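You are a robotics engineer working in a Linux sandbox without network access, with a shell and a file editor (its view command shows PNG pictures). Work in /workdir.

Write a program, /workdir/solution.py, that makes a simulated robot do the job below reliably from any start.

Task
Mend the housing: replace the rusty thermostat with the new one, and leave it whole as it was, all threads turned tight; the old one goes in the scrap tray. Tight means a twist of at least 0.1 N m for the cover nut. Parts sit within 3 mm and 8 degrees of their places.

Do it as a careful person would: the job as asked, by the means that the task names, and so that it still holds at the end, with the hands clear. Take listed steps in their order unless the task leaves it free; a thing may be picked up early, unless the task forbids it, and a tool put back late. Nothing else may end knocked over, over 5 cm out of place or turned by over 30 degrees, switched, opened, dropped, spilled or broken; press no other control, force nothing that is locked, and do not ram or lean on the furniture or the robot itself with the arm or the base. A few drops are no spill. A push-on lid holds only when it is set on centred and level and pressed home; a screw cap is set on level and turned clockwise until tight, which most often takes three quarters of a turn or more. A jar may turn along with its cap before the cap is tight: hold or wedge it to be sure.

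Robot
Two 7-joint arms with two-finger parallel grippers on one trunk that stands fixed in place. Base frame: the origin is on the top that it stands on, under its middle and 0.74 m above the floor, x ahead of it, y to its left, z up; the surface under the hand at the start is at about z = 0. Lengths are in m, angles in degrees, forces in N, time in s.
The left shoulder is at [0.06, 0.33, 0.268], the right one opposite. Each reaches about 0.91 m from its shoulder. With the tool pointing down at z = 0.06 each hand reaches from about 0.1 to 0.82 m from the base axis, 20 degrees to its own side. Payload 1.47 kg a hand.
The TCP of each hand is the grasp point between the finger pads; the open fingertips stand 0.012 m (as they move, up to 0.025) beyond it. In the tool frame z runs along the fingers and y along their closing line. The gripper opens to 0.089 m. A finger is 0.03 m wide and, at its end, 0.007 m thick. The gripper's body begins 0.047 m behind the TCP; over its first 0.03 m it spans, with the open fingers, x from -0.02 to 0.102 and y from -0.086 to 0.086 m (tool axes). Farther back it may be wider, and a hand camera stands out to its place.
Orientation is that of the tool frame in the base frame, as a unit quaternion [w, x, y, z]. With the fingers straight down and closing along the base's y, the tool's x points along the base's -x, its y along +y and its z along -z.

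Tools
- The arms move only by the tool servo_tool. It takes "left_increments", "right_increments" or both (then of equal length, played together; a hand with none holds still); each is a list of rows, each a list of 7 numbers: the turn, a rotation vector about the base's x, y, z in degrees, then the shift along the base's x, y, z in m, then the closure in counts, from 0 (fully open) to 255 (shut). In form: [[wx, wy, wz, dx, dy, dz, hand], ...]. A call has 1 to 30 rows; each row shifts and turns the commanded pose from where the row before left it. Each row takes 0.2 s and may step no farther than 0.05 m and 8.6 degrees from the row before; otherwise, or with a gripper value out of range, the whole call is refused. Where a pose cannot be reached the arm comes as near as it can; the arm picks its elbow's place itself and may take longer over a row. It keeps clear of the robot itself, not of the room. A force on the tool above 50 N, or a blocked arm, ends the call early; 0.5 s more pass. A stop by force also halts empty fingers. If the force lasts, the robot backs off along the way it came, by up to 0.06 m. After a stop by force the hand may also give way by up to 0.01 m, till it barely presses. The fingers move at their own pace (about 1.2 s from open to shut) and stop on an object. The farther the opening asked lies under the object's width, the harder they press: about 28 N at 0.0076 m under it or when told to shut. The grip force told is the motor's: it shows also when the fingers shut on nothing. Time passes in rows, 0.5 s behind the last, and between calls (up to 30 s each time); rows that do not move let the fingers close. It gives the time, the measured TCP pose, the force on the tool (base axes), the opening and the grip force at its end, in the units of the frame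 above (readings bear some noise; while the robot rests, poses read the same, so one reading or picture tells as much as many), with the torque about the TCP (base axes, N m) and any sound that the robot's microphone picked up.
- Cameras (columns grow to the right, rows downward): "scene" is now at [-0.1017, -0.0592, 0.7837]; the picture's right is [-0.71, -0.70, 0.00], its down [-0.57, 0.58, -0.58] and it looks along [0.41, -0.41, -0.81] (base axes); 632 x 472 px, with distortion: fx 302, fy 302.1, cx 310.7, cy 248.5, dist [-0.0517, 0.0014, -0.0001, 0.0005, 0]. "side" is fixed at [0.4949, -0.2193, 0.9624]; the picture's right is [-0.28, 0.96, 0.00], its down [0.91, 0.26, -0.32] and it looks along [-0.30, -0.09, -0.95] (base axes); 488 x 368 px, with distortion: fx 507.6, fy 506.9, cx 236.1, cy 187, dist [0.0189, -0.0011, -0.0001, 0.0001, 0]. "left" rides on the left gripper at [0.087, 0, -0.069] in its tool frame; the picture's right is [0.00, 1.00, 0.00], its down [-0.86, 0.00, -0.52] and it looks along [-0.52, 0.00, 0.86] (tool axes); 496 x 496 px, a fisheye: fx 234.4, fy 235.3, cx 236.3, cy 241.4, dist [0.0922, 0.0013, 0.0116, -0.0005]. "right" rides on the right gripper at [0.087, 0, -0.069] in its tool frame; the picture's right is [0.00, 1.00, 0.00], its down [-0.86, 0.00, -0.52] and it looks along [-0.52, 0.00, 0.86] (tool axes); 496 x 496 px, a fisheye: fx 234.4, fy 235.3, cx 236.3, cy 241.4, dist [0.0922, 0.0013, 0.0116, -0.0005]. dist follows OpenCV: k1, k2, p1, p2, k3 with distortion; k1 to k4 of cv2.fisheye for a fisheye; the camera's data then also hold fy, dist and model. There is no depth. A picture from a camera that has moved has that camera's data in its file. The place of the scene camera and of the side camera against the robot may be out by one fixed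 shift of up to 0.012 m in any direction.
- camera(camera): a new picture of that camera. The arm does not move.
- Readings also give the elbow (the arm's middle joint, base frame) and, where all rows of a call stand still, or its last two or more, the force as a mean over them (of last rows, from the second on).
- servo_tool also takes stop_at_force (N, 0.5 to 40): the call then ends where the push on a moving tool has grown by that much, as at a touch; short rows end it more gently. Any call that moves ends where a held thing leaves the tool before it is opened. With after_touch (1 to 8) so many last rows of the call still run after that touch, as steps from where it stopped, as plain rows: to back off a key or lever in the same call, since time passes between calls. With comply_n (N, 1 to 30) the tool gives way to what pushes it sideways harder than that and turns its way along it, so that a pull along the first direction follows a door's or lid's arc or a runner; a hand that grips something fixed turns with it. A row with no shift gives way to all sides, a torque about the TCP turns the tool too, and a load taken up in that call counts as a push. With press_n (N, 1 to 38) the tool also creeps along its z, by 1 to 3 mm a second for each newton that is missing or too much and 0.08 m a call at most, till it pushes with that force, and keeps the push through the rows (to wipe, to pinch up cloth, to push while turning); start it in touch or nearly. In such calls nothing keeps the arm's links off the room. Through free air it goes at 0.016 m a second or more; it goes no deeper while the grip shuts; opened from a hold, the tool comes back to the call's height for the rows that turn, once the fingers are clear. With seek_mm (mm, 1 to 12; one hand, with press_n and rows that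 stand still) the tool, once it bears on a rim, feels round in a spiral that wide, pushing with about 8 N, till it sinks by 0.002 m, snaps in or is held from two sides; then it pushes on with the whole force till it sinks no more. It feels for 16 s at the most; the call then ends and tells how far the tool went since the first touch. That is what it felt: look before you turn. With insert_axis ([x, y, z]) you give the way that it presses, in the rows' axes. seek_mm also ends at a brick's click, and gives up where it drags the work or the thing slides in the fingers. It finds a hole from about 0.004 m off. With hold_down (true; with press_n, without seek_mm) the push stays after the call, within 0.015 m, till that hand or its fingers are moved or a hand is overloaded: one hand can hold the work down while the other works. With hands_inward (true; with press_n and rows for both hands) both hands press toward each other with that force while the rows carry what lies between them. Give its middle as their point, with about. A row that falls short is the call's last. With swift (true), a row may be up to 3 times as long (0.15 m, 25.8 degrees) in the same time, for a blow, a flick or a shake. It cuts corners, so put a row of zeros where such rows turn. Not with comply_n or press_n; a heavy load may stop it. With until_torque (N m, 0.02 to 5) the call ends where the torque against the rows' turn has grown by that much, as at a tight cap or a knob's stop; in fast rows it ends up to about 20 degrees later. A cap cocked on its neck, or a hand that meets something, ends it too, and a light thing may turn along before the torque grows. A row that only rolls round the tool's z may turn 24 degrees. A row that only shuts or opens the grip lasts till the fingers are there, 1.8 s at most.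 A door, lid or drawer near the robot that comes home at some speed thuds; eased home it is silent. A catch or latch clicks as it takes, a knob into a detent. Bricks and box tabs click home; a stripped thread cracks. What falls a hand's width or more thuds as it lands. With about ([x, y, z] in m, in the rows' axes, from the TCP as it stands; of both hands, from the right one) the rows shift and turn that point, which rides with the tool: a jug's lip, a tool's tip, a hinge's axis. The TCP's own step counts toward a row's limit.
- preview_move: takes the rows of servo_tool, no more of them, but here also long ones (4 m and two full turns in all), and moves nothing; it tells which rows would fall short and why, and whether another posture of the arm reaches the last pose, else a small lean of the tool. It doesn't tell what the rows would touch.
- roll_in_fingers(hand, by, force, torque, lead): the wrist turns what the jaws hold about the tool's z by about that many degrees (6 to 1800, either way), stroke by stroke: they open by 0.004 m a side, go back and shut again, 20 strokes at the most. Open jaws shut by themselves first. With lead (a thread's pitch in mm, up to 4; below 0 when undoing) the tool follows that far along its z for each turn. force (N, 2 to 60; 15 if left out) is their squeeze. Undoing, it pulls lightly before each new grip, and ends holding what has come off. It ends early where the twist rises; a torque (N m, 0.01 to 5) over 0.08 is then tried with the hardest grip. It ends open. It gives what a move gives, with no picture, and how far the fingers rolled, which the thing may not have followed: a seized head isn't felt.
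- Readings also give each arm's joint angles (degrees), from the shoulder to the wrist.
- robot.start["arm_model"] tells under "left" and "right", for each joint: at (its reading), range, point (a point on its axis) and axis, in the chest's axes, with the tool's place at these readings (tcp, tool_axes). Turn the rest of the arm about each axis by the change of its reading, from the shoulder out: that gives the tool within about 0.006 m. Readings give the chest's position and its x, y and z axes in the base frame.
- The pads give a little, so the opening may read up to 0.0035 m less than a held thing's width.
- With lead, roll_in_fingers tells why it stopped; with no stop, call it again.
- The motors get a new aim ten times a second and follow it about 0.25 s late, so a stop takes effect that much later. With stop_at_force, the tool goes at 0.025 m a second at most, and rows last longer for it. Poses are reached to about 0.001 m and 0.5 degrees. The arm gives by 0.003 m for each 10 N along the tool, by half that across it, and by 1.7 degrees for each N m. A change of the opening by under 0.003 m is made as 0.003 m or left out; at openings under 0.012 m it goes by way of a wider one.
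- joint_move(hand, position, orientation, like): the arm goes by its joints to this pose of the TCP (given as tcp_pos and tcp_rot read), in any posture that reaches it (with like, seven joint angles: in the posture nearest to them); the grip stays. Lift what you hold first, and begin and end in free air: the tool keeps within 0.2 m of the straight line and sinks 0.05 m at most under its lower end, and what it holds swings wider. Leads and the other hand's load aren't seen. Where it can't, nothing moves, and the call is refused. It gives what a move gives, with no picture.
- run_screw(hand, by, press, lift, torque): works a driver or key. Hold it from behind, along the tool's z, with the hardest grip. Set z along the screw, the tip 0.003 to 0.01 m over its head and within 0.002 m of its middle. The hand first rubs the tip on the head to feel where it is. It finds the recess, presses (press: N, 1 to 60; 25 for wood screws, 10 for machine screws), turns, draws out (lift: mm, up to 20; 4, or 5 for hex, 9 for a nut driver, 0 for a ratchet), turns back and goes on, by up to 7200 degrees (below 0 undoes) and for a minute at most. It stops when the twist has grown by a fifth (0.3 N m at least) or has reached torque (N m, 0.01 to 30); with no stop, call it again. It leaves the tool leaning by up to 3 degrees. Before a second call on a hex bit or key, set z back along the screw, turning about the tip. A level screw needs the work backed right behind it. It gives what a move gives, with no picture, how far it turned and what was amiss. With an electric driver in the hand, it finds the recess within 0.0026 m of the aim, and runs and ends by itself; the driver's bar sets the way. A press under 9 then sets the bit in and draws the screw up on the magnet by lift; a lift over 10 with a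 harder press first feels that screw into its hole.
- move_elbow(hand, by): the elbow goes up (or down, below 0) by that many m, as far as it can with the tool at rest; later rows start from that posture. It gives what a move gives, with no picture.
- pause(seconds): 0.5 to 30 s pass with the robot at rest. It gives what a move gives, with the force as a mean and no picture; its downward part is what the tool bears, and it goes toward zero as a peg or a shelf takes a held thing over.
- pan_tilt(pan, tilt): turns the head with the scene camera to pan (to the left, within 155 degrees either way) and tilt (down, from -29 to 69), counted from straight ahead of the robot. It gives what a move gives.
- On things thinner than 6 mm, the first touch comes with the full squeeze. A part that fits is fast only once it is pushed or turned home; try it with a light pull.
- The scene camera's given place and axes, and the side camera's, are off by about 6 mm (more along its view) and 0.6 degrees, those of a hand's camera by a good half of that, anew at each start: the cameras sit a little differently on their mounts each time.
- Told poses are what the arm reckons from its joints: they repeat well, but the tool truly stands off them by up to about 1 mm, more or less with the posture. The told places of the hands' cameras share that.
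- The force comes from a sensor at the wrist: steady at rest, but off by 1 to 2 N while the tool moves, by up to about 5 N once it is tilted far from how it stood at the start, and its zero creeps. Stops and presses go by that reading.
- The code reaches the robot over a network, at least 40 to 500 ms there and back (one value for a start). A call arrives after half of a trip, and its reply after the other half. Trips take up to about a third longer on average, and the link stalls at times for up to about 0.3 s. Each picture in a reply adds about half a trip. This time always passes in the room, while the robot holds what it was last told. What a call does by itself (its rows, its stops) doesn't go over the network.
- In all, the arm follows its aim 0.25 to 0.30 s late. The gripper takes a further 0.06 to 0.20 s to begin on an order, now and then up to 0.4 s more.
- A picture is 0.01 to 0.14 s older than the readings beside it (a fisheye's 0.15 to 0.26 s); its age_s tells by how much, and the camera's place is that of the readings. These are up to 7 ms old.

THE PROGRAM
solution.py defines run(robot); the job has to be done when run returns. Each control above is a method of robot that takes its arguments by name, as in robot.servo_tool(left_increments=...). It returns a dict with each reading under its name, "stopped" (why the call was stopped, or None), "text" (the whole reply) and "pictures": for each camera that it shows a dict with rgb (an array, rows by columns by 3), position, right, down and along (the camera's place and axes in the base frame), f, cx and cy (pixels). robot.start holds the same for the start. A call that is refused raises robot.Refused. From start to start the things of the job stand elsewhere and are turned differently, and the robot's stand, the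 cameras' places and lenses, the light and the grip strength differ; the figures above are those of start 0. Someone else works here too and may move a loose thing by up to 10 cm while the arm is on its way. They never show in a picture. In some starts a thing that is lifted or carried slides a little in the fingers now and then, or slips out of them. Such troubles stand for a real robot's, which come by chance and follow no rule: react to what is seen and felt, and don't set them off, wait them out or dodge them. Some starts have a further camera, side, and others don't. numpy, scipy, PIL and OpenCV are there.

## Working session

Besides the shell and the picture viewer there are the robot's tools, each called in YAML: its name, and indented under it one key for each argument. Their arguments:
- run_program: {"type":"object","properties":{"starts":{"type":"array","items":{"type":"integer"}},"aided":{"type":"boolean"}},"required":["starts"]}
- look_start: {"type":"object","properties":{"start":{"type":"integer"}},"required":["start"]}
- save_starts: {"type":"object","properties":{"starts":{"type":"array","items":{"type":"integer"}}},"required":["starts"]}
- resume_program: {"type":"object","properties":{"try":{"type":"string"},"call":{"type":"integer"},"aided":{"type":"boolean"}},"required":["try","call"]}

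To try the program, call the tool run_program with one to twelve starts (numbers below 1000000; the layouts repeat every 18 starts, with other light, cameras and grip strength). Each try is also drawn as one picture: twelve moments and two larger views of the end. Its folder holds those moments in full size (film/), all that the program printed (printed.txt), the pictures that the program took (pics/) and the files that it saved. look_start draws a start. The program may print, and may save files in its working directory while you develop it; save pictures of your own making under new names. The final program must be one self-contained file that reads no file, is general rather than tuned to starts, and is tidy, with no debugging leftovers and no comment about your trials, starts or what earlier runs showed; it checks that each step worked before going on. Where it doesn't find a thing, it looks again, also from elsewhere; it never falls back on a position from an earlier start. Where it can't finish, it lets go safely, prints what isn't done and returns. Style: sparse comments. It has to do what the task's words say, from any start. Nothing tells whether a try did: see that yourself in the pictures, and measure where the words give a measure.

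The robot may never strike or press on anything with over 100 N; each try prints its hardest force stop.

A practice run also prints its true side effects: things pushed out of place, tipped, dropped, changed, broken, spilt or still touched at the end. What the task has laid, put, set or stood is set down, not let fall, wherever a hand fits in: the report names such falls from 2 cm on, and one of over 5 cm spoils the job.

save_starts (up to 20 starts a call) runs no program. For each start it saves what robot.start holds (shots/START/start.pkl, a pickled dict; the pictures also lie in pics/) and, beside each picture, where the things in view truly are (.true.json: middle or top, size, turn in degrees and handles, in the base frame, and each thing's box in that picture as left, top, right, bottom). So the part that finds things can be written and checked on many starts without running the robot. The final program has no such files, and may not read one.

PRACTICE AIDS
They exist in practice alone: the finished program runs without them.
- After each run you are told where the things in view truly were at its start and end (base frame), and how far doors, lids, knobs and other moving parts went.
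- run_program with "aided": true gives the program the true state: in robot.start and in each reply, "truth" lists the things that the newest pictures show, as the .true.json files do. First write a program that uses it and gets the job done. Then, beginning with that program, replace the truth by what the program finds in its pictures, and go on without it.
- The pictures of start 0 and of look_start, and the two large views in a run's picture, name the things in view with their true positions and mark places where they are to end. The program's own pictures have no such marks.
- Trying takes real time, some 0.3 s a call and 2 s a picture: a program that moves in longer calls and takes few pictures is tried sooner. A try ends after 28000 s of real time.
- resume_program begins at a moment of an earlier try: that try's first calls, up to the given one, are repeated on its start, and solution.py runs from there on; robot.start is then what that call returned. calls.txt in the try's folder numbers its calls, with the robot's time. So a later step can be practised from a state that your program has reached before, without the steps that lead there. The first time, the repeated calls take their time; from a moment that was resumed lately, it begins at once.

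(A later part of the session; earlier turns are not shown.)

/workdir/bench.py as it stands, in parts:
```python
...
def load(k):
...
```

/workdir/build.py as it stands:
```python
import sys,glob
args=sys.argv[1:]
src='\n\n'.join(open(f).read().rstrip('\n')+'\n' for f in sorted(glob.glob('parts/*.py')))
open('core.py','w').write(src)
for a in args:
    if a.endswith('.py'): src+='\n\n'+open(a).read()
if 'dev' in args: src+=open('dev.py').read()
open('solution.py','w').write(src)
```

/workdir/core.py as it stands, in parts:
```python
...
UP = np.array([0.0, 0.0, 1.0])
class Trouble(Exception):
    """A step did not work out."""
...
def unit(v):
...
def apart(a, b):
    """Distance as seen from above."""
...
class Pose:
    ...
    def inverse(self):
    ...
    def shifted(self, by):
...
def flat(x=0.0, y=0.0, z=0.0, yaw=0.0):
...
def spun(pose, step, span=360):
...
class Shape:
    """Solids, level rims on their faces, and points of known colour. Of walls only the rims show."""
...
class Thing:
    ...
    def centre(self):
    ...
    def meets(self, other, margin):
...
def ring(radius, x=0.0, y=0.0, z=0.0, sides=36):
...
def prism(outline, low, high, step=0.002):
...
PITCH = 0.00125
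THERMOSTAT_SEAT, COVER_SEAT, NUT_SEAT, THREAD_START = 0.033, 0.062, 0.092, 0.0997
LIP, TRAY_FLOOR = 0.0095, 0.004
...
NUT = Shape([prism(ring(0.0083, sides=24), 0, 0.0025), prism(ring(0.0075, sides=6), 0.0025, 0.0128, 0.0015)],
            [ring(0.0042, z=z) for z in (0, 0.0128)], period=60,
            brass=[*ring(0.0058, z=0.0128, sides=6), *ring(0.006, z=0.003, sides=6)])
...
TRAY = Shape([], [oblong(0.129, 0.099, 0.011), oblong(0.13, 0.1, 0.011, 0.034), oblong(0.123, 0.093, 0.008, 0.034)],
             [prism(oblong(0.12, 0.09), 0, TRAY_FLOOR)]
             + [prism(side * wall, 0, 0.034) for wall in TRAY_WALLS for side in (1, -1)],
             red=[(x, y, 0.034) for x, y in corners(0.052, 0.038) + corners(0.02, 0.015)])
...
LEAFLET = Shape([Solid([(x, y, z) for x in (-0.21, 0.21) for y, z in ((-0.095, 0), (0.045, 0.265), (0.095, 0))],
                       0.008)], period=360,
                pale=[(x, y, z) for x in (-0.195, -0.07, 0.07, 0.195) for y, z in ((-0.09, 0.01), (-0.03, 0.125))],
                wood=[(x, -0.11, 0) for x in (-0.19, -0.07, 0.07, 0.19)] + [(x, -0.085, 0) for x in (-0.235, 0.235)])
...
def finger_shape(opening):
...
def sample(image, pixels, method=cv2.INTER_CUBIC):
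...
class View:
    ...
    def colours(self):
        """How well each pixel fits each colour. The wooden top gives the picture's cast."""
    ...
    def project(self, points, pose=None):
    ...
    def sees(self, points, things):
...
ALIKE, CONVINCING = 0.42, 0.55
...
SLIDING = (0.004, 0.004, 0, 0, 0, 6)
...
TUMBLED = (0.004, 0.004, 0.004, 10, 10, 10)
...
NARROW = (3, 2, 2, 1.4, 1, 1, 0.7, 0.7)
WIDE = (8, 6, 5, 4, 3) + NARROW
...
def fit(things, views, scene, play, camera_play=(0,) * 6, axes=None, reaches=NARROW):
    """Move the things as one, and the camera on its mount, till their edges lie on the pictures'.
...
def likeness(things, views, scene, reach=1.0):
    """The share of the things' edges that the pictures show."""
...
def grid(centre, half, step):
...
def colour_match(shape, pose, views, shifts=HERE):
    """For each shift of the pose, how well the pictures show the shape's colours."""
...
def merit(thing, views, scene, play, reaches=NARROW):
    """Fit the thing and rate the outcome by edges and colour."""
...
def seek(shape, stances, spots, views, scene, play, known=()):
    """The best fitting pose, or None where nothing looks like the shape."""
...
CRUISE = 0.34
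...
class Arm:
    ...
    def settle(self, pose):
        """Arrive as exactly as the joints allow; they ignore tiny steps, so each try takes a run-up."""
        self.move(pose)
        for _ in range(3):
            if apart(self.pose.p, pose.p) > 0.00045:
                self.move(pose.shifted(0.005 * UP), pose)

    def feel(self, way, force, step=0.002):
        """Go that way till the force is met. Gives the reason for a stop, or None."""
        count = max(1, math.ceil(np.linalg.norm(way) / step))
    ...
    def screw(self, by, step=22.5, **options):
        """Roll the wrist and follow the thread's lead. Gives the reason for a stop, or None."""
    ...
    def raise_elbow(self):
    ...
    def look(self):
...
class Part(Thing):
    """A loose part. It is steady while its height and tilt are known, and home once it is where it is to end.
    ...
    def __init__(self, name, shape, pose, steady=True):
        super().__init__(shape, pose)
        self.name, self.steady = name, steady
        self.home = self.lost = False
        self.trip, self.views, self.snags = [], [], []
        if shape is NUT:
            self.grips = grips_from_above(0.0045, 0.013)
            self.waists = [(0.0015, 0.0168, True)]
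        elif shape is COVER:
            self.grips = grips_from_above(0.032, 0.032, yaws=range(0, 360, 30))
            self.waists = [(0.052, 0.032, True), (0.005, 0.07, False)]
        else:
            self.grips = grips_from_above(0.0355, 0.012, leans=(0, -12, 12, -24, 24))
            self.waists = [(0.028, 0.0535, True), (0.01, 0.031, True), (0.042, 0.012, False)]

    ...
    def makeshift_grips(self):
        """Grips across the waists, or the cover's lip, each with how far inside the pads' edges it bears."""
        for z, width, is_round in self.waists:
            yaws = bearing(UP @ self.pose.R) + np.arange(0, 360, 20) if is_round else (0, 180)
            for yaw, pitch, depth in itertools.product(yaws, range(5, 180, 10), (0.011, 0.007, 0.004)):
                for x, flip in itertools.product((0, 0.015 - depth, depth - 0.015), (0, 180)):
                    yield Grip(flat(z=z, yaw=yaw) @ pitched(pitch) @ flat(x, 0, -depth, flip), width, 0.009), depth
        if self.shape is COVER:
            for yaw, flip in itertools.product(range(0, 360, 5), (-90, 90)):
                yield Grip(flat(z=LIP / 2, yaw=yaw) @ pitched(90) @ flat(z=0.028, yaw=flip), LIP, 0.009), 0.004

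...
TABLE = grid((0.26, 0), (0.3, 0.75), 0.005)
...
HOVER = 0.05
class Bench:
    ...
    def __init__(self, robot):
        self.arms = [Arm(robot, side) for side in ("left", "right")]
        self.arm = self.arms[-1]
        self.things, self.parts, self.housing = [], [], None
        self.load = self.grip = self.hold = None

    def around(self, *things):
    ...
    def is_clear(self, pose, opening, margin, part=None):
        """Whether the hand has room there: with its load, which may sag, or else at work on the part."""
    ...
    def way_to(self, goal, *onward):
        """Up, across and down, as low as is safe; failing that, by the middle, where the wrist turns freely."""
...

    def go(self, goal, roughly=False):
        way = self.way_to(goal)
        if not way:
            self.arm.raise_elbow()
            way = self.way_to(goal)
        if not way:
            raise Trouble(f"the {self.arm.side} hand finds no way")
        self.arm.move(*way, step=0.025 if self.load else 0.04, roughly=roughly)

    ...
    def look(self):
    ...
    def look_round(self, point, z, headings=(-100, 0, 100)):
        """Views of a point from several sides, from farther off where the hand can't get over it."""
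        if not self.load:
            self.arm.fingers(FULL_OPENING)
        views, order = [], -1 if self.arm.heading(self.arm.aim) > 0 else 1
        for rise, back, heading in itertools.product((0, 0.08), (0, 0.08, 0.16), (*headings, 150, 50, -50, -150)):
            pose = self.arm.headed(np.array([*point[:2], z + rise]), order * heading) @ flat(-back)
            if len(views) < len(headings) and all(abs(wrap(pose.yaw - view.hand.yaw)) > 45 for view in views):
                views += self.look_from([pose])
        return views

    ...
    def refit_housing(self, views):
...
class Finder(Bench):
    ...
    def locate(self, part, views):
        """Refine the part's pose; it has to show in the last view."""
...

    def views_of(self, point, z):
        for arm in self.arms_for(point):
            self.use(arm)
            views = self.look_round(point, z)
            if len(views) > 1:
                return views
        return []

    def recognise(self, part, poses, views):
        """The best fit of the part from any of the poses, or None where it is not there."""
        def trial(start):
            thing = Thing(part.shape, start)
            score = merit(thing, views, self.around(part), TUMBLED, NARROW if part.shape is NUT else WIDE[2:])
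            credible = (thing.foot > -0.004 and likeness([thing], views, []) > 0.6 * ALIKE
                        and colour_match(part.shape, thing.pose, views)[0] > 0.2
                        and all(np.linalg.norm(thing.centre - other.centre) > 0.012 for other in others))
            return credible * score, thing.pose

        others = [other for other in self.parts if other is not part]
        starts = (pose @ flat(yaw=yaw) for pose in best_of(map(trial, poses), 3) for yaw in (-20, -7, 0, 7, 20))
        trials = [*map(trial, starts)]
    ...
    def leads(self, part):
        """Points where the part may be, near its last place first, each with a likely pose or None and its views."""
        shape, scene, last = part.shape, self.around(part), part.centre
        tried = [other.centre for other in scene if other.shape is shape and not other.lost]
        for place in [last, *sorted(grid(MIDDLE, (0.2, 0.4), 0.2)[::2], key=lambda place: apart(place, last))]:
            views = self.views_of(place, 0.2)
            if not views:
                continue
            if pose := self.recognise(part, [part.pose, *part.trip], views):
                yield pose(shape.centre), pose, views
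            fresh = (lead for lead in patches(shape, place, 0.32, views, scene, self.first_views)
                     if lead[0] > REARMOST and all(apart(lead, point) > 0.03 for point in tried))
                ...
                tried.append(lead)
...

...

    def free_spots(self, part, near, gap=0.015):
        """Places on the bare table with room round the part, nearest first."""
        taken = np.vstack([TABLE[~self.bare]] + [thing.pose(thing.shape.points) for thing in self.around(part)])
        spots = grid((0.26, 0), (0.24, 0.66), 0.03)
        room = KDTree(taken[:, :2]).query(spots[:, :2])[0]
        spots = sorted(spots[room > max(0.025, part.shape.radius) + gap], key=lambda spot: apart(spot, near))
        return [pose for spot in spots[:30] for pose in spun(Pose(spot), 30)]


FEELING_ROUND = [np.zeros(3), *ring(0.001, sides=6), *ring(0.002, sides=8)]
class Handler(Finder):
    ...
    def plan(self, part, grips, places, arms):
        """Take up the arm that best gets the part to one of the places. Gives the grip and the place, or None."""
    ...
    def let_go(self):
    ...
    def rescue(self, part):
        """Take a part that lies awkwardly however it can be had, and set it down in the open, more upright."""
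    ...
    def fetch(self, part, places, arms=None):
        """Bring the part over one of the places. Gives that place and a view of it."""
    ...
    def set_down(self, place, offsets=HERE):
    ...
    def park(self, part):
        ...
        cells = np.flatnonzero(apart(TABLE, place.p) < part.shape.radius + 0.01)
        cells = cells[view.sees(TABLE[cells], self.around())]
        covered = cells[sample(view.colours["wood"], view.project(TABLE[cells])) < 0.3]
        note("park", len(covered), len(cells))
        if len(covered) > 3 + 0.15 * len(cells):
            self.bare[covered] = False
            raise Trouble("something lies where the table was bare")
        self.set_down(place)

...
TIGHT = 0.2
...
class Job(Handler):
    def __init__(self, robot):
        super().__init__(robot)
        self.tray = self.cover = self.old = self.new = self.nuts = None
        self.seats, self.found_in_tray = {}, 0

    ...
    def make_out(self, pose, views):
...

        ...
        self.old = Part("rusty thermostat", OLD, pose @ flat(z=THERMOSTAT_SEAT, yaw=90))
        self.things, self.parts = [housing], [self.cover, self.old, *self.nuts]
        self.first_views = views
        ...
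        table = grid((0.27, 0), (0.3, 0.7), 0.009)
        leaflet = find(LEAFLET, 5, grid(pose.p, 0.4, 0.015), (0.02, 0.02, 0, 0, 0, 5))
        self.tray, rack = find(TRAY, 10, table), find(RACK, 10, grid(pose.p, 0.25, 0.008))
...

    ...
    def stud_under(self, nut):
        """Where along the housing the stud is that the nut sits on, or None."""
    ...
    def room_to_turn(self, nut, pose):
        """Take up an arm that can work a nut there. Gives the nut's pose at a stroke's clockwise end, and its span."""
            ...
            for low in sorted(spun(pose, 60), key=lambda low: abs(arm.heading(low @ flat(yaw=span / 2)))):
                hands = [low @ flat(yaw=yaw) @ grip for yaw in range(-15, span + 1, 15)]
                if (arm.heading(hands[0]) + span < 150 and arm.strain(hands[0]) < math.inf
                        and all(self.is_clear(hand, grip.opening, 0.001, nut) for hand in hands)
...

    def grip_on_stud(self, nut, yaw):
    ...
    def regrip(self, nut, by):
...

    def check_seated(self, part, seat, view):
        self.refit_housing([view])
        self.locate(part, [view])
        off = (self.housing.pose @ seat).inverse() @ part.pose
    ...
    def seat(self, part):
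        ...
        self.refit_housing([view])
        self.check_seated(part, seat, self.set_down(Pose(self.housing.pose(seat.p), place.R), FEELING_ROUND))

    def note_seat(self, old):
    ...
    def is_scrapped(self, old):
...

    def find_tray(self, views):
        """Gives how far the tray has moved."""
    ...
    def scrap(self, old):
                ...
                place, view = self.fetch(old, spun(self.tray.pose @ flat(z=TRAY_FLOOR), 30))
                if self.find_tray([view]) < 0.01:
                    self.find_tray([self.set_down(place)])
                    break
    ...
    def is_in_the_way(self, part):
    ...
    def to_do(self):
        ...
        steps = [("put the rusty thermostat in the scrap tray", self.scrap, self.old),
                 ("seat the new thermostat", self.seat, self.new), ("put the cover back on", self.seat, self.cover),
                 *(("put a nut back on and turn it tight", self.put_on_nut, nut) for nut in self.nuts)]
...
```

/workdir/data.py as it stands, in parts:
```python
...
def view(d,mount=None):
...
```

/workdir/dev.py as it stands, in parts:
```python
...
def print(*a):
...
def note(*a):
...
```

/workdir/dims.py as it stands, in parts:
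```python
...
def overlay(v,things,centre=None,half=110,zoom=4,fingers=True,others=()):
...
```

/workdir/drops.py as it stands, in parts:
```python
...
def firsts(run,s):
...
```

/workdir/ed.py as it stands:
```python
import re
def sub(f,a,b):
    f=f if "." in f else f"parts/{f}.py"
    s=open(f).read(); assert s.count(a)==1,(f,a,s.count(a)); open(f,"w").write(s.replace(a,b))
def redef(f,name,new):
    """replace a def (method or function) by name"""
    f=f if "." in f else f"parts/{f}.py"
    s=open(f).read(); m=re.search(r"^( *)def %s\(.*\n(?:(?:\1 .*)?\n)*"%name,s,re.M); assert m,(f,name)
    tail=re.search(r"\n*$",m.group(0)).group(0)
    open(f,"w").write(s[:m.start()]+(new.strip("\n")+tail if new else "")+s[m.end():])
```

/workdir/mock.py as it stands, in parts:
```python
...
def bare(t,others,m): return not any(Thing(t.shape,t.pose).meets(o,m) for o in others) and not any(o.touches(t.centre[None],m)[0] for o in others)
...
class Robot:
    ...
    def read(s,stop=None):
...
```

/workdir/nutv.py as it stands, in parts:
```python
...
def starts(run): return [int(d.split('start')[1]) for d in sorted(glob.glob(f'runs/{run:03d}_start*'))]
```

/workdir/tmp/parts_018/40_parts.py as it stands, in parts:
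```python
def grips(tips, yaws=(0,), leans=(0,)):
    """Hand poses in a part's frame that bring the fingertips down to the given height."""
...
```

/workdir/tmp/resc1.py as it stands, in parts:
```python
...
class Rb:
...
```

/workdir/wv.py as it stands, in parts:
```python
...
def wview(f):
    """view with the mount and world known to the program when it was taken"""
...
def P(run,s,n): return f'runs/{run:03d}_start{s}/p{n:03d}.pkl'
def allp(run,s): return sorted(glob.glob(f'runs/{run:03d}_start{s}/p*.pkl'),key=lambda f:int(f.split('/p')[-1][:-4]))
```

View /workdir/tmp/a.png

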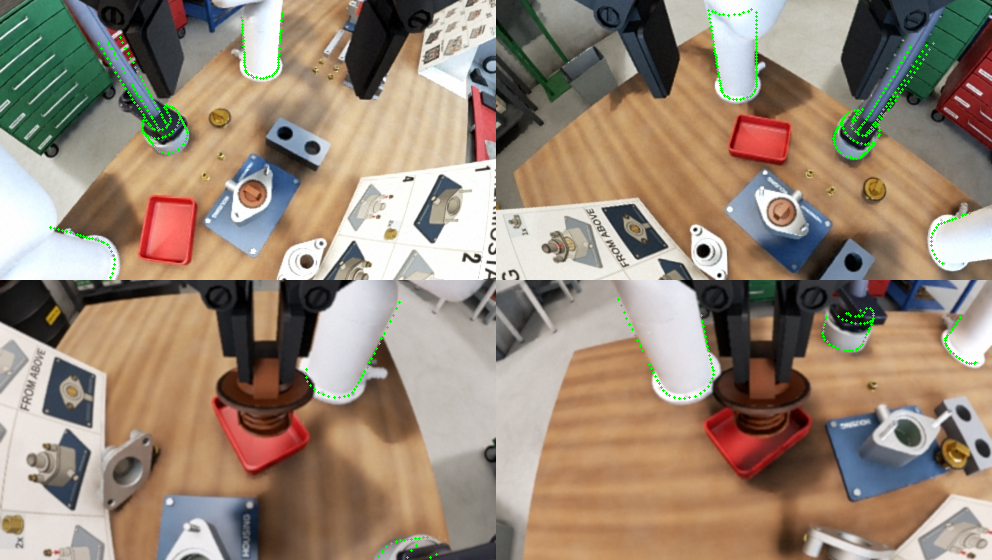

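```bash
cd /workdir && python3 - <<'E'
from ed import *
sub('07_models','PALM = ','''COLUMN = Shape([prism(ring(0.052, sides=16), 0, 0.3, 0.012)])
MAST = Shape([prism(ring(0.045, sides=16), 0, 0.07, 0.012), prism(ring(0.025, sides=8), 0.07, 0.6, 0.012)])
POSTS = [Thing(MAST, Pose()), Thing(COLUMN, flat(0.06, 0.33)), Thing(COLUMN, flat(0.06, -0.33))]
PALM = ''')
sub('70_job','self.things, self.parts = [housing], [','self.things, self.parts = [housing, *POSTS], [')
sub('20_fit','LOOSE = ','PUSHED = (0.02, 0.02, 0, 0, 0, 5)\nLOOSE = ')
sub('70_job','grid(pose.p, 0.4, 0.015), (0.02, 0.02, 0, 0, 0, 5))','grid(pose.p, 0.4, 0.015), PUSHED)')
sub('55_finder','''    def views_of(self''','''    def follow(self, thing, views):
        """Find the tray or the leaflet anew, as a falling part can push them. Tells whether it shows."""
        scene, pose = self.around(thing), thing.pose
        if fit([thing], views, scene, PUSHED, reaches=WIDE) > CONVINCING:
            return True
        stances = spun(flat(yaw=pose.yaw - 40), 5, 85)
        found = seek(thing.shape, stances, grid(pose.p, 0.13, 0.01), views, scene, PUSHED, [thing.pose])
        thing.pose = found or pose
        return bool(found)

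    def views_of(self''')
sub('55_finder','''            if pose := self.recognise(part, [part.pose''','''            for thing in scene:
                if thing.shape in (TRAY, LEAFLET):
                    self.follow(thing, views)
            if pose := self.recognise(part, [part.pose''')
sub('55_finder','''            score = merit(thing, views, self.around(part), TUMBLED, NARROW if part.shape is NUT else WIDE[2:])
            credible = (thing.foot > -0.004 and likeness([thing], views, []) > 0.6 * ALIKE
                        and colour_match(part.shape, thing.pose, views)[0] > 0.2
                        and all(np.linalg.norm(thing.centre - other.centre) > 0.012 for other in others))
            return credible * score, thing.pose

        others = [other for other in self.parts if other is not part]
''','''            score = merit(thing, views, scene, TUMBLED, NARROW if part.shape is NUT else WIDE[2:])
            rests = thing.foot > -0.004 and (thing.foot < 0.04 or any(thing.meets(other, 0.004) for other in scene))
            shows = likeness([thing], views, []) > 0.6 * ALIKE and colour_match(part.shape, thing.pose, views)[0] > 0.2
            alone = all(np.linalg.norm(thing.centre - other.centre) > 0.012 for other in scene if other in self.parts)
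            return score if rests and shows and alone else 0.0, thing.pose

        scene = self.around(part)
''')
redef('70_job','find_tray','''    def find_tray(self, view):
        """Gives how far the tray has moved."""
        tray, before = self.tray, self.tray.pose
        if fit([tray], [view], self.around(tray), SLIDING, reaches=WIDE) > ALIKE:
            return apart(tray.pose.p, before.p)
        tray.pose = before
        if not self.follow(tray, self.look_round(before.p, 0.26)):
            raise Trouble("the scrap tray is nowhere to be seen")
        return math.inf
''')
sub('70_job','self.find_tray([view])','self.find_tray(view)')
sub('70_job','self.find_tray([self.set_down(place)])','self.find_tray(self.set_down(place))')
sub('50_bench','''        for rise, back, heading in itertools.product((0, 0.08), (0, 0.08, 0.16), (*headings''','''        backs = (-0.08, 0, 0.08) if self.load else (0, 0.08, 0.16)
        for rise, back, heading in itertools.product((0, 0.08), backs, (*headings''')
sub('50_bench','''            self.arm.raise_elbow()
            way = self.way_to(goal)''','''            self.wriggle_free()
            way = self.way_to(goal)''')
sub('50_bench','''    def go(self''','''    def wriggle_free(self):
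        """Step out from under the other arm's shoulder and take a fresh posture."""
        arm = self.arm
        away = 0.04 * unit((arm.aim.p - arm.shoulder * [1, -1, 1]) * [1, 1, 0])
        for way in (away + 0.01 * UP, away + 0.04 * UP):
            if self.is_clear(arm.aim.shifted(way), arm.width, 0.003):
                arm.feel(way, 3, 0.005)
        arm.raise_elbow()

    def go(self''')
sub('40_parts','[(0.0015, 0.0168, True)]','[(0.0015, 0.0168, True), (0.0105, 0.013, False)]')
sub('40_parts','if is_round else (0, 180)','if is_round else range(0, 360, self.shape.period)')
redef('70_job','tighten','''    def comes_tight(self, slack):
        """Turn on in small steps till the twist is well up. Tells whether it got there."""
        twists = np.zeros(11)
        for i in range(len(twists)):
            self.arm.screw(-2)
            twists[i] = self.arm.twist - slack
            if (twists >= TIGHT).sum() >= 2 or (twists >= 0.7 * TIGHT).sum() >= 6:
                note("tight", twists[:i + 1], slack)
                return True
        note("not tight", twists, slack)
        return False

    def tighten(self, nut):
        low, span = self.room_to_turn(nut, flat(*nut.pose.p, nut.pose.yaw))
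        arm, seat = self.arm, flat(self.stud_under(nut), 0, NUT_SEAT)
        self.grip_on_stud(nut, low.yaw + span)
        start, slack = arm.aim.yaw, [arm.twist]
        while not (arm.screw(-span, 22.5 if nut.pose.p[2] > NUT_SEAT + PITCH else 8, until_torque=0.08)
                   and self.comes_tight(np.median(slack))):
            turned = (start - arm.aim.yaw) % 360
            nut.pose = nut.pose @ flat(z=-PITCH * turned / 360)
            if nut.pose.p[2] < NUT_SEAT - 1.5 * PITCH or len(slack) > 30:
                raise Trouble("the nut does not come tight")
            self.regrip(nut, turned)
            slack.append(arm.twist)
        self.let_go()
        nut.pose, nut.steady = flat(*nut.pose.p[:2], NUT_SEAT, nut.pose.yaw), True
        self.check_seated(nut, seat, [self.look()])
''')
sub('70_job','range(-15, span + 1, 15)','range(-30, span + 1, 15)')
sub('70_job','arm.heading(hands[0]) + span < 150','arm.heading(hands[0]) + span < 135')
sub('70_job','''    def check_seated(self, part, seat, view):
        self.refit_housing([view])
        self.locate(part, [view])''','''    def check_seated(self, part, seat, views):
        part.home = False
        self.refit_housing(views)
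        self.locate(part, views)''')
sub('70_job','''        self.check_seated(part, seat, self.set_down(Pose(self.housing.pose(seat.p), place.R), FEELING_ROUND))
''','''        self.check_seated(part, seat, [self.set_down(Pose(self.housing.pose(seat.p), place.R), FEELING_ROUND)])

    def close(self, cover):
        """Put the cover on, once sure that nothing has knocked the thermostat."""
        if not self.is_in_the_way(cover):
            self.check_seated(self.new, self.seats[self.new], self.look_round(self.new.centre, 0.14, (-50, 50)))
        self.seat(cover)
''')
sub('70_job','("put the cover back on", self.seat, self.cover)','("put the cover back on", self.close, self.cover)')
sub('60_handler','''        cells = cells[view.sees(TABLE[cells], self.around())]
''','''        self.bare[cells] = False
        cells = cells[view.sees(TABLE[cells], self.around())]
''')
sub('60_handler','''            self.bare[covered] = False
''','')
E
python3 build.py dev; cat > tmp/fol.py <<'E'
import sys; sys.path.insert(0,'/workdir'); sys.path.insert(0,'/workdir/tmp')
from resc1 import *
from nutv import starts,re
def sits():
    for run in(23,24):
        for s in starts(run):
            cams=None;k=0
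            for l in open(f'runs/{run:03d}_start{s}/log.txt'):
                if l.startswith('>> STEP find'): cams=[]
                elif cams is not None and (m:=re.match(r'(\d+) camera',l)): cams.append(int(m[1]))
                elif cams and l.startswith('>> recog'):
                    k+=1
                    if k<5: yield run,s,cams[-3:]
                    cams=None
def two(a):
    run,s,ns=a; vs=[wview(P(run,s,n)) for n in ns]; j=Job(Rb()); j.things=[t for t in vs[0].things if t.centre[2]<.1 or t.name=='LEAFLET']+POSTS; out=[]
    T={t['name']:t for v in vs for t in v.rec['truth']}
    for n,k in(('LEAFLET','thermostat housing leaflet'),('TRAY','scrap tray')):
        t=vs[0].get(n)[0]; p0=t.pose.p; ok=j.follow(t,vs); c=T[k]['centre'] if k in T else p0
        out.append((n,run,s,ns[0],k in T,ok,round(apart(p0,c)*1e3),round(apart(t.pose.p,c)*1e3),round(likeness([t],vs,j.around(t)),2)))
    return out
if __name__=='__main__':
    with Pool(2) as p: R=sum(p.map(two,list(sits()),1),[])
    print(len(R))
    for r in R:
        if r[7]>4 or r[6]>25 or not r[5]: print(*r)
E
timeout 570 python3 tmp/fol.py
```

```text
182
LEAFLET 23 110 448 True True 11 9 0.86
LEAFLET 23 111 566 True True 2 5 0.84
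LEAFLET 23 112 306 True True 2 11 0.85
LEAFLET 23 113 301 True True 1 6 0.81
TRAY 23 113 438 False False 0 0 0.0
LEAFLET 23 114 309 True True 14 6 0.78
LEAFLET 23 115 323 True True 1 5 0.87
LEAFLET 23 116 323 True True 3 5 0.89
LEAFLET 23 116 481 False True 0 10 0.78
LEAFLET 23 116 787 False True 0 9 0.81
TRAY 23 118 574 True True 4 5 0.7
TRAY 23 121 487 False True 0 5 0.64
LEAFLET 23 123 326 True True 20 7 0.74
LEAFLET 24 125 247 True True 37 4 0.82
LEAFLET 24 125 298 True True 37 3 0.82
LEAFLET 24 125 366 True True 37 8 0.76
LEAFLET 24 125 522 True False 37 37 0.04
LEAFLET 24 126 411 False True 0 18 0.86
LEAFLET 24 126 546 False True 0 15 0.77
LEAFLET 24 128 323 True True 1 5 0.88
LEAFLET 24 129 614 True True 1 5 0.75
LEAFLET 24 130 654 True True 4 6 0.74
TRAY 24 131 505 False False 0 0 0.0
LEAFLET 24 132 320 True True 10 5 0.83
LEAFLET 24 132 442 True True 10 8 0.86
LEAFLET 24 133 413 False True 0 10 0.91
LEAFLET 24 133 563 False True 0 10 0.91
LEAFLET 24 46 245 True True 90 1 0.52
LEAFLET 24 46 418 True True 107 3 0.61
LEAFLET 24 46 490 True True 107 1 0.65
LEAFLET 24 46 572 True True 107 7 0.74
```

```bash
cd /workdir && python3 - <<'E'
from ed import *
sub('55_finder','if fit([thing], views, scene, PUSHED, reaches=WIDE) > CONVINCING','if fit([thing], views, scene, SLIDING, reaches=WIDE) > CONVINCING')
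E
python3 build.py dev; timeout 570 python3 tmp/fol.py | tr '\n' ';'
```

```text
182;LEAFLET 23 110 448 True True 11 6 0.65;LEAFLET 23 111 566 True True 2 5 0.84;LEAFLET 23 112 306 True True 2 11 0.85;LEAFLET 23 113 301 True True 1 6 0.81;TRAY 23 113 438 False False 0 0 0.0;LEAFLET 23 114 309 True True 14 6 0.78;LEAFLET 23 115 323 True True 1 5 0.87;LEAFLET 23 116 787 False True 0 9 0.81;TRAY 23 118 574 True True 4 5 0.7;LEAFLET 23 123 250 True True 20 137 0.54;LEAFLET 23 123 326 True True 20 7 0.73;LEAFLET 24 125 247 True True 37 4 0.82;LEAFLET 24 125 298 True True 37 3 0.82;LEAFLET 24 125 366 True True 37 72 0.85;LEAFLET 24 125 522 True False 37 37 0.04;LEAFLET 24 126 411 False True 0 18 0.86;LEAFLET 24 126 546 False True 0 15 0.77;LEAFLET 24 128 323 True True 1 5 0.89;LEAFLET 24 129 614 True True 1 5 0.75;LEAFLET 24 130 654 True True 4 6 0.74;TRAY 24 131 505 False False 0 0 0.0;LEAFLET 24 132 320 True True 10 5 0.83;LEAFLET 24 132 442 True True 10 7 0.86;LEAFLET 24 133 413 False True 0 10 0.91;LEAFLET 24 133 563 False True 0 10 0.91;LEAFLET 24 46 245 True True 90 1 0.52;LEAFLET 24 46 418 True True 107 3 0.61;LEAFLET 24 46 490 True True 107 1 0.65;LEAFLET 24 46 572 True True 107 7 0.74;
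```

```bash
cd /workdir && cat > tmp/trs.py <<'E'
import sys; sys.path.insert(0,'/workdir')
from nutv import *
R=[]
for run in(22,23,24):
  for s in starts(run):
    for f in allp(run,s):
        d=pickle.load(open(f,'rb')); W={n:(p,l) for n,p,_,l in d['world']['things']}
        if 'OLD' in W and apart(W['OLD'][0],W['TRAY'][0])<.012 and apart(d['state'][d['side']+'_tcp_pos'],W['TRAY'][0])<.03 and d['state'][d['side']+'_tcp_pos'][2]<.125:
            v=wview(f); t=v.get('TRAY')[0]; sc=[x for x in v.things if x is not t]; c=[x['centre'] for x in d['truth'] if x['name']=='scrap tray']
            a=likeness([t],[v],sc); b=fit([t],[v],sc,PUSHED,reaches=WIDE); R.append((round(b,2),round(a,2),c and round(apart(t.pose.p,c[0])*1e3),run,s,W['OLD'][1]))
print(len(R),[' '.join(map(str,r)) for r in sorted(R)[:14]],max(r[2] or 0 for r in R))
E
timeout 500 python3 tmp/trs.py
```

```text
59 ['0.39 0.15 19 23 114 True', '0.55 0.26 3 23 119 True', '0.57 0.53 1 23 113 False', '0.6 0.49 0 22 103 True', '0.61 0.34 1 23 113 True', '0.61 0.36 1 24 128 True', '0.62 0.27 0 23 123 True', '0.62 0.61 1 23 114 True', '0.63 0.62 0 22 103 False', '0.64 0.38 1 22 108 True', '0.64 0.39 0 22 107 True', '0.64 0.43 3 24 126 True', '0.65 0.33 1 22 14 True', '0.65 0.64 0 22 100 True'] 19
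```

```bash
cd /workdir && python3 - <<'E'
from ed import *
redef('55_finder','follow','''    def follow(self, thing, views):
        """Keep track of the tray or the leaflet, which are light enough to be pushed. Tells whether it shows."""
        scene, before = self.around(thing), thing.pose
        if likeness([thing], views, scene) > CONVINCING or fit([thing], views, scene, PUSHED, reaches=WIDE) > 0.5:
            return True
        thing.pose = before
        views = self.look_round(self.housing.pose.p, CRUISE)
        stances = spun(flat(yaw=before.yaw - 90), 5, 180)
        found = seek(thing.shape, stances, grid(before.p, 0.15, 0.01), views, scene, PUSHED, [before])
        thing.pose = found or before
        note("follow", found and (found.p - before.p) * 1e3)
        return found is not None
''')
sub('55_finder','''            for thing in scene:
                if thing.shape in (TRAY, LEAFLET):
                    self.follow(thing, views)
''','''            for thing in self.things if place is last else ():
                if thing.shape in (TRAY, LEAFLET) and apart(thing.centre, last) < thing.shape.radius + 0.2:
                    self.follow(thing, views)
''')
sub('50_bench','''        backs = (-0.08, 0, 0.08) if self.load else (0, 0.08, 0.16)
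        for rise, back, heading in itertools.product((0, 0.08), backs, (*headings''','''        for rise, back, heading in itertools.product((0, 0.08), (0, 0.08, 0.16), (*headings''')
redef('70_job','find_tray','''    def lay_in_tray(self, old):
        for _ in range(3):
            place, view = self.fetch(old, spun(self.tray.pose @ flat(z=TRAY_FLOOR), 30))
            if self.follow(self.tray, [view]) and apart(self.tray.pose.p, place.p) < 0.01:
                self.follow(self.tray, [self.set_down(place)])
                return
        raise Trouble("the scrap tray is nowhere to be seen")
''')
sub('70_job','''            for _ in range(3):
                place, view = self.fetch(old, spun(self.tray.pose @ flat(z=TRAY_FLOOR), 30))
                if self.find_tray(view) < 0.01:
                    self.find_tray(self.set_down(place))
                    break
        if self.load or not self.is_scrapped(old):''','''            self.lay_in_tray(old)
        if not self.is_scrapped(old):''')
E
python3 build.py dev; cat > tmp/parks.py <<'E'
import sys; sys.path.insert(0,'/workdir'); sys.path.insert(0,'/workdir/tmp')
from resc1 import *
from nutv import starts
L={s%18:(r,s) for r in(22,23,24) for s in starts(r)}
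def world(run,s):
    cf=f'tmp/world_{run}_{s}.pkl'
    if not os.path.exists(cf):
        fs=allp(run,s); i=next(i for i,f in enumerate(fs) if rec(f)['world']['things']); bare=np.zeros(len(TABLE),bool)
        for w in firsts(run,s): bare|=w.sees(TABLE,[])&(sample(w.colours['wood'],w.project(TABLE))>.5)
        pickle.dump((rec(fs[i+3])['world']['things'],bare),open(cf,'wb'))
    T,bare=pickle.load(open(cf,'rb')); j=Job(Rb()); j.bare=bare
    j.things=[Thing(getattr(core,n),Pose(p,R)) for n,p,R,_ in T if n in('HOUSING','TRAY','RACK','LEAFLET')]+POSTS; j.housing=j.things[0]
    j.parts=[Part(n,getattr(core,n),Pose(p,R)) for n,p,R,_ in T if n in('NUT','COVER','OLD','NEW')]
    def use(a): j.arm=a
    j.use=use
    return j
def two(l):
    j=world(*L[l]); out=f'{l:2} '
    for p in [p for n in('NUT','COVER') for p in j.parts if p.name==n]:
        if p.shape is NUT:
            low,span=j.room_to_turn(p,p.pose); p.pose=low@flat(yaw=span); j.load=p; j.grip=p.grips[0]; j.hold=j.grip.inverse(); j.arm.aim=p.pose@j.grip; out+=f'{span} '
        g,place=j.plan(p,p.grips,j.parking(p) if hasattr(j,'parking') else j.free_spots(p,p.pose.p),j.arms)
        j.load=p; j.hold=g.inverse(); j.arm.aim=(p.pose@g).shifted(HOVER*UP); j.arm.reading={**j.arm.reading,j.arm.side+'_grip_width':g.width}
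        way=j.way_to((place@g).shifted(HOVER*UP)); j.load=None; p.pose=place; j.arm.aim=way[-1]
        out+=f'{j.arm.side[0]} ({place.p[0]:.2f},{place.p[1]:5.2f}) d{apart(place.p,j.housing.pose.p):.2f} z{way[0].p[2]:.2f} | '
    return out
if __name__=='__main__':
    with Pool(2) as p: print('\n'.join(p.map(two,sorted(L),1)))
E
timeout 500 python3 tmp/parks.py
```

```text
 0 180 r (0.38,-0.39) d0.14 z0.17 | 180 r (0.38,-0.33) d0.12 z0.17 | r (0.35,-0.51) d0.21 z0.19 | 
 1 180 r (0.35,-0.15) d0.16 z0.17 | 180 r (0.14, 0.00) d0.12 z0.17 | r (0.38,-0.24) d0.25 z0.19 | 
 2 180 r (0.35,-0.15) d0.16 z0.17 | 180 r (0.14, 0.00) d0.12 z0.17 | r (0.38,-0.27) d0.28 z0.19 | 
 3 180 r (0.38,-0.09) d0.14 z0.17 | 180 r (0.38,-0.03) d0.12 z0.17 | r (0.47,-0.27) d0.33 z0.19 | 
 4 180 r (0.35,-0.18) d0.18 z0.17 | 180 r (0.38,-0.03) d0.12 z0.17 | r (0.44,-0.21) d0.26 z0.19 | 
 5 180 r (0.35,-0.15) d0.16 z0.17 | 180 r (0.38,-0.06) d0.13 z0.17 | r (0.38,-0.24) d0.25 z0.19 | 
 6 180 r (0.35,-0.15) d0.16 z0.17 | 180 r (0.14, 0.03) d0.13 z0.17 | r (0.38,-0.33) d0.33 z0.19 | 
 7 180 r (0.35,-0.15) d0.16 z0.17 | 180 r (0.14, 0.00) d0.12 z0.17 | r (0.38,-0.24) d0.25 z0.19 | 
 8 180 r (0.35,-0.15) d0.16 z0.17 | 180 r (0.38,-0.06) d0.13 z0.17 | r (0.35,-0.27) d0.27 z0.19 | 
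 9 180 l (0.32,-0.12) d0.12 z0.17 | 180 l (0.26, 0.18) d0.25 z0.17 | r (0.38,-0.27) d0.26 z0.19 | 
10 180 r (0.14,-0.03) d0.12 z0.17 | 180 r (0.14, 0.03) d0.13 z0.17 | r (0.38,-0.33) d0.33 z0.29 | 
11 180 r (0.32,-0.21) d0.20 z0.17 | 180 r (0.14, 0.00) d0.12 z0.17 | r (0.38,-0.30) d0.30 z0.22 | 
12 180 r (0.35,-0.15) d0.16 z0.17 | 180 r (0.38,-0.09) d0.14 z0.17 | r (0.38,-0.24) d0.25 z0.19 | 
13 180 r (0.38,-0.18) d0.13 z0.17 | 180 r (0.38,-0.12) d0.12 z0.17 | r (0.41,-0.42) d0.34 z0.19 | 
14 180 l (0.32,-0.09) d0.14 z0.17 | 180 l (0.32, 0.06) d0.25 z0.17 | l (0.35, 0.15) d0.35 z0.19 | 
15 180 l (0.32, 0.00) d0.13 z0.17 | 180 l (0.32,-0.06) d0.11 z0.17 | l (0.38, 0.21) d0.33 z0.24 | 
16 180 r (0.14, 0.00) d0.12 z0.17 | 180 r (0.14, 0.06) d0.14 z0.17 | r (0.38,-0.27) d0.28 z0.29 | 
17 180 r (0.35,-0.15) d0.16 z0.17 | 180 r (0.38,-0.06) d0.13 z0.17 | r (0.35,-0.27) d0.27 z0.19 | 
```

```bash
cd /workdir && python3 - <<'E'
from ed import *
redef('55_finder','free_spots','''    def free_spots(self, part, near, gap=0.008):
        """Places on the bare table with room round the part, nearest first. Nuts leave the best one to the cover."""
        taken = [TABLE[~self.bare]] + [thing.pose(thing.shape.points) for thing in self.around(part)]
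        if part.shape is NUT:
            taken += [place(ring(0.075)) for place in self.free_spots(self.cover, self.housing.pose.p)[:1]]
        spots = grid((0.26, 0), (0.24, 0.66), 0.02)
        room = KDTree(np.vstack(taken)[:, :2]).query(spots[:, :2])[0]
        spots = sorted(spots[room > max(0.035, part.shape.radius) + gap], key=lambda spot: apart(spot, near))
        return [pose for spot in spots[:10] + spots[10:110:5] for pose in spun(Pose(spot), 30)]
''')
sub('55_finder','place(ring(0.075))','place(grid((0, 0), 0.06, 0.02))')
sub('50_bench','self.things, self.parts, self.housing = [], [], None','self.things, self.parts, self.housing, self.cover = [], [], None, None')
sub('70_job','self.tray = self.cover = self.old','self.tray = self.old')
E
sed -i "s/    def use(a): j.arm=a/    j.cover=next(p for p in j.parts if p.name=='COVER')\n&/" tmp/parks.py; python3 build.py dev; timeout 500 python3 tmp/parks.py
```

```text
 0 180 r (0.38,-0.38) d0.13 z0.17 | 180 r (0.38,-0.32) d0.12 z0.17 | r (0.36,-0.48) d0.19 z0.19 | 
 1 180 r (0.36,-0.14) d0.16 z0.17 | 180 r (0.16, 0.10) d0.16 z0.17 | r (0.36,-0.24) d0.24 z0.19 | 
 2 180 r (0.36,-0.14) d0.16 z0.17 | 180 r (0.30,-0.16) d0.15 z0.19 | r (0.36,-0.24) d0.24 z0.19 | 
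 3 180 r (0.36,-0.14) d0.16 z0.17 | 180 r (0.38,-0.04) d0.12 z0.17 | r (0.12, 0.08) d0.17 z0.19 | 
 4 180 r (0.38,-0.04) d0.12 z0.17 | 180 r (0.38, 0.02) d0.13 z0.17 | r (0.30,-0.20) d0.19 z0.19 | 
 5 180 r (0.36,-0.14) d0.16 z0.17 | 180 r (0.38,-0.04) d0.12 z0.17 | r (0.36,-0.24) d0.24 z0.19 | 
 6 180 r (0.32,-0.16) d0.15 z0.17 | 180 r (0.26,-0.16) d0.14 z0.19 | r (0.12, 0.06) d0.16 z0.19 | 
 7 180 r (0.32,-0.16) d0.15 z0.17 | 180 r (0.38,-0.18) d0.20 z0.17 | r (0.12, 0.08) d0.17 z0.19 | 
 8 180 r (0.38,-0.10) d0.14 z0.17 | 180 r (0.38,-0.02) d0.12 z0.17 | r (0.36,-0.20) d0.21 z0.19 | 
 9 180 l (0.32,-0.14) d0.13 z0.17 | 180 l (0.26, 0.20) d0.27 z0.17 | r (0.42,-0.26) d0.28 z0.24 | 
10 180 r (0.28,-0.16) d0.14 z0.17 | 180 r (0.14, 0.02) d0.13 z0.17 | r (0.40,-0.36) d0.37 z0.34 | 
11 180 r (0.32,-0.20) d0.19 z0.17 | 180 r (0.38,-0.24) d0.25 z0.22 | r (0.42,-0.32) d0.34 z0.27 | 
12 180 r (0.36,-0.14) d0.16 z0.17 | 180 r (0.14, 0.02) d0.13 z0.17 | r (0.36,-0.26) d0.26 z0.19 | 
13 180 r (0.38,-0.16) d0.13 z0.17 | 180 r (0.38,-0.10) d0.12 z0.17 | r (0.42,-0.42) d0.34 z0.19 | 
14 180 l (0.32,-0.08) d0.14 z0.17 | 180 l (0.36, 0.04) d0.26 z0.17 | l (0.32, 0.12) d0.31 z0.19 | 
15 180 l (0.32,-0.06) d0.11 z0.17 | 180 l (0.32, 0.02) d0.14 z0.17 | l (0.32, 0.20) d0.29 z0.19 | 
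16 180 r (0.14,-0.02) d0.12 z0.17 | 180 r (0.14, 0.04) d0.13 z0.17 | r (0.36,-0.26) d0.26 z0.27 | 
17 180 r (0.34,-0.16) d0.16 z0.17 | 180 r (0.38,-0.06) d0.13 z0.17 | r (0.38,-0.30) d0.31 z0.19 | 
```

```bash
cd /workdir && cat > tmp/maps.py <<'E'
import sys; sys.path.insert(0,'/workdir'); sys.path.insert(0,'/workdir/tmp')
from parks import *
ims=[]
for l in sorted(L):
    j=world(*L[l]); im=np.full((200,400,3),255,np.uint8); px=lambda p:(int(200-p[1]*300),int(180-p[0]*300))
    for p in TABLE[~j.bare]: cv2.circle(im,px(p),1,(190,190,190),-1)
    for t in j.around():
        for p in t.pose(t.shape.points): cv2.circle(im,px(p),0,(0,0,0),-1)
    for i,p in enumerate(j.free_spots(j.cover,j.housing.pose.p)[::12]): cv2.circle(im,px(p.p),3 if i==0 else 1,(0,0,255),-1)
    cv2.putText(im,str(l),(5,195),0,.6,(255,0,0)); ims.append(im)
cv2.imwrite('tmp/a.png',np.vstack([np.hstack(ims[i:i+3]) for i in range(0,18,3)]))
E
python3 tmp/maps.py
```

```text
(no output)
```

View /workdir/tmp/a.png

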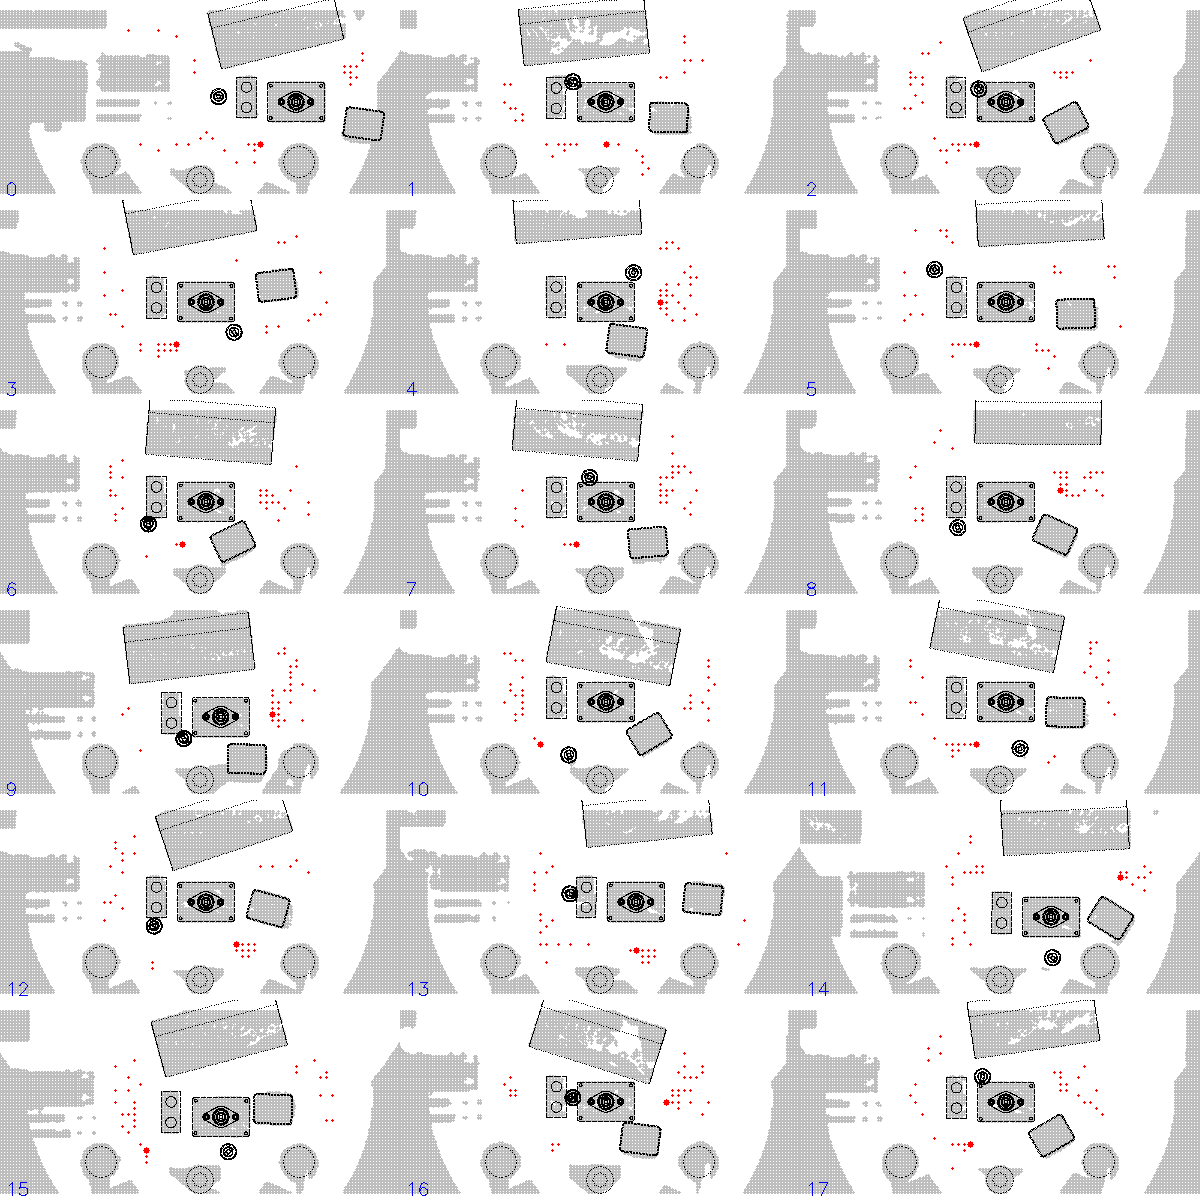

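```bash
cd /workdir && python3 - <<'E'
from ed import *
redef('55_finder','free_spots','''    def free_spots(self, part, near, gap=0.015):
        """Places on the bare table with room round the part, nearest first."""
        taken = np.vstack([TABLE[~self.bare]] + [thing.pose(thing.shape.points) for thing in self.around(part)])
        spots = grid((0.26, 0), (0.24, 0.66), 0.03)
        room = KDTree(taken[:, :2]).query(spots[:, :2])[0]
        spots = sorted(spots[room > max(0.025, part.shape.radius) + gap], key=lambda spot: apart(spot, near))
        return [pose for spot in spots[:30] for pose in spun(Pose(spot), 30)]
''')
sub('50_bench','self.things, self.parts, self.housing, self.cover = [], [], None, None','self.things, self.parts, self.housing = [], [], None')
sub('70_job','self.tray = self.old','self.tray = self.cover = self.old')
E
python3 build.py dev; timeout 300 python3 tmp/parks.py | md5sum;  timeout 300 python3 tmp/parks.py | sed -n '10,11p;15,17p'; cat > tmp/resc4.py <<'E'
import sys; sys.path.insert(0,'/workdir'); sys.path.insert(0,'/workdir/tmp')
from parks import *
import re
def stuck(runs):
  for run in runs:
    for s in starts(run):
        seen=set()
        lines=open(f'runs/{run:03d}_start{s}/log.txt').read().split('\n')
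        for i,l in enumerate(lines):
            if m:=re.match(r'>> rescue (\w+)\D* (\S+) \d+$',l):
                n=next((int(x.split()[0]) for x in lines[i:] if ' camera' in x),None)
                if m[1] not in seen and n: seen.add(m[1]); yield run,s,n,{'rusty':'OLD'}.get(m[1],m[1].upper()),float(m[2])
def two(a):
    run,s,n,kind,tilt=a; v=wview(P(run,s,n)); j=world(run,s); ims=[]
    me=min(v.get(kind),key=lambda t:abs(t.pose.tilt-tilt))
    j.things=[t for t in v.things if t is not me]+POSTS; j.housing=j.things[0]
    p=Part(kind,me.shape,me.pose,False); j.parts=[p]; H=[]; t0=time.time()
    def carry(part,grip,place): H.append(Thing(finger_shape(round(grip.opening,3)),p.pose@grip)); raise Done
    j.carry=carry
    try: j.rescue(p)
    except (Done,Trouble) as e: print(a,p.centre.round(3),repr(e)[:7],LOG[-1][3:],round(time.time()-t0),flush=True)
    fs=[f for f in allp(run,s) if num(f)<n][-2:]
    return np.hstack([cv2.resize(overlay(wview(f),[p],p.centre,70,1),(200,200)) for f in fs])
if __name__=='__main__':
    with Pool(2) as p: ims=p.map(two,list(stuck(map(int,sys.argv[1:]))),1)
    ims+=[ims[0]*0]*(-len(ims)%3); cv2.imwrite('tmp/a.png',np.vstack([np.hstack(ims[i:i+3]) for i in range(0,len(ims),3)]))
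E
timeout 400 python3 tmp/resc4.py 23 24 | sort
```

```text
19f269f66fa533a3bc832da5af298f8e  -
 9 180 l (0.32,-0.12) d0.12 z0.17 | 180 l (0.26, 0.18) d0.25 z0.17 | r (0.38,-0.27) d0.26 z0.19 | 
10 180 r (0.14,-0.03) d0.12 z0.17 | 180 r (0.14, 0.03) d0.13 z0.17 | r (0.38,-0.33) d0.33 z0.29 | 
14 180 l (0.32,-0.09) d0.14 z0.17 | 180 l (0.32, 0.06) d0.25 z0.17 | l (0.35, 0.15) d0.35 z0.19 | 
15 180 l (0.32, 0.00) d0.13 z0.17 | 180 l (0.32,-0.06) d0.11 z0.17 | l (0.38, 0.21) d0.33 z0.24 | 
16 180 r (0.14, 0.00) d0.12 z0.17 | 180 r (0.14, 0.06) d0.14 z0.17 | r (0.38,-0.27) d0.28 z0.29 | 
(23, 111, 339, 'OLD', 16.678) [ 0.266 -0.021  0.051] Trouble (0,) 3
(23, 116, 1088, 'NEW', 17.033) [ 0.26 -0.02  0.05] Trouble (0,) 3
(23, 117, 294, 'COVER', 109.275) [ 0.33  -0.105  0.026] Done() (68, 78, 35, 0, 0.0095, 46, 55) 1
(23, 121, 658, 'NEW', 133.81) [ 0.259 -0.12   0.052] Trouble (0,) 3
(23, 123, 540, 'COVER', 109.408) [ 0.379 -0.047  0.026] Done() (76, 78, 35, 0, 0.0095, 21, 55) 1
(24, 126, 868, 'NUT', 1.781) [ 0.393 -0.339  0.007] Done() (19, -15, 0, 0, 0.013, 3, 5) 1
(24, 128, 702, 'NUT', 160.076) [ 0.464 -0.042  0.1  ] Trouble (0,) 2
(24, 131, 334, 'OLD', 154.338) [ 0.335 -0.082  0.024] Trouble (0,) 4
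(24, 132, 633, 'NUT', 2.487) [ 0.3   -0.113  0.014] Done() (67, -7, 0, 0, 0.013, 5, 5) 1
(24, 133, 413, 'OLD', 136.017) [ 0.099 -0.126  0.026] Trouble (0,) 3
```

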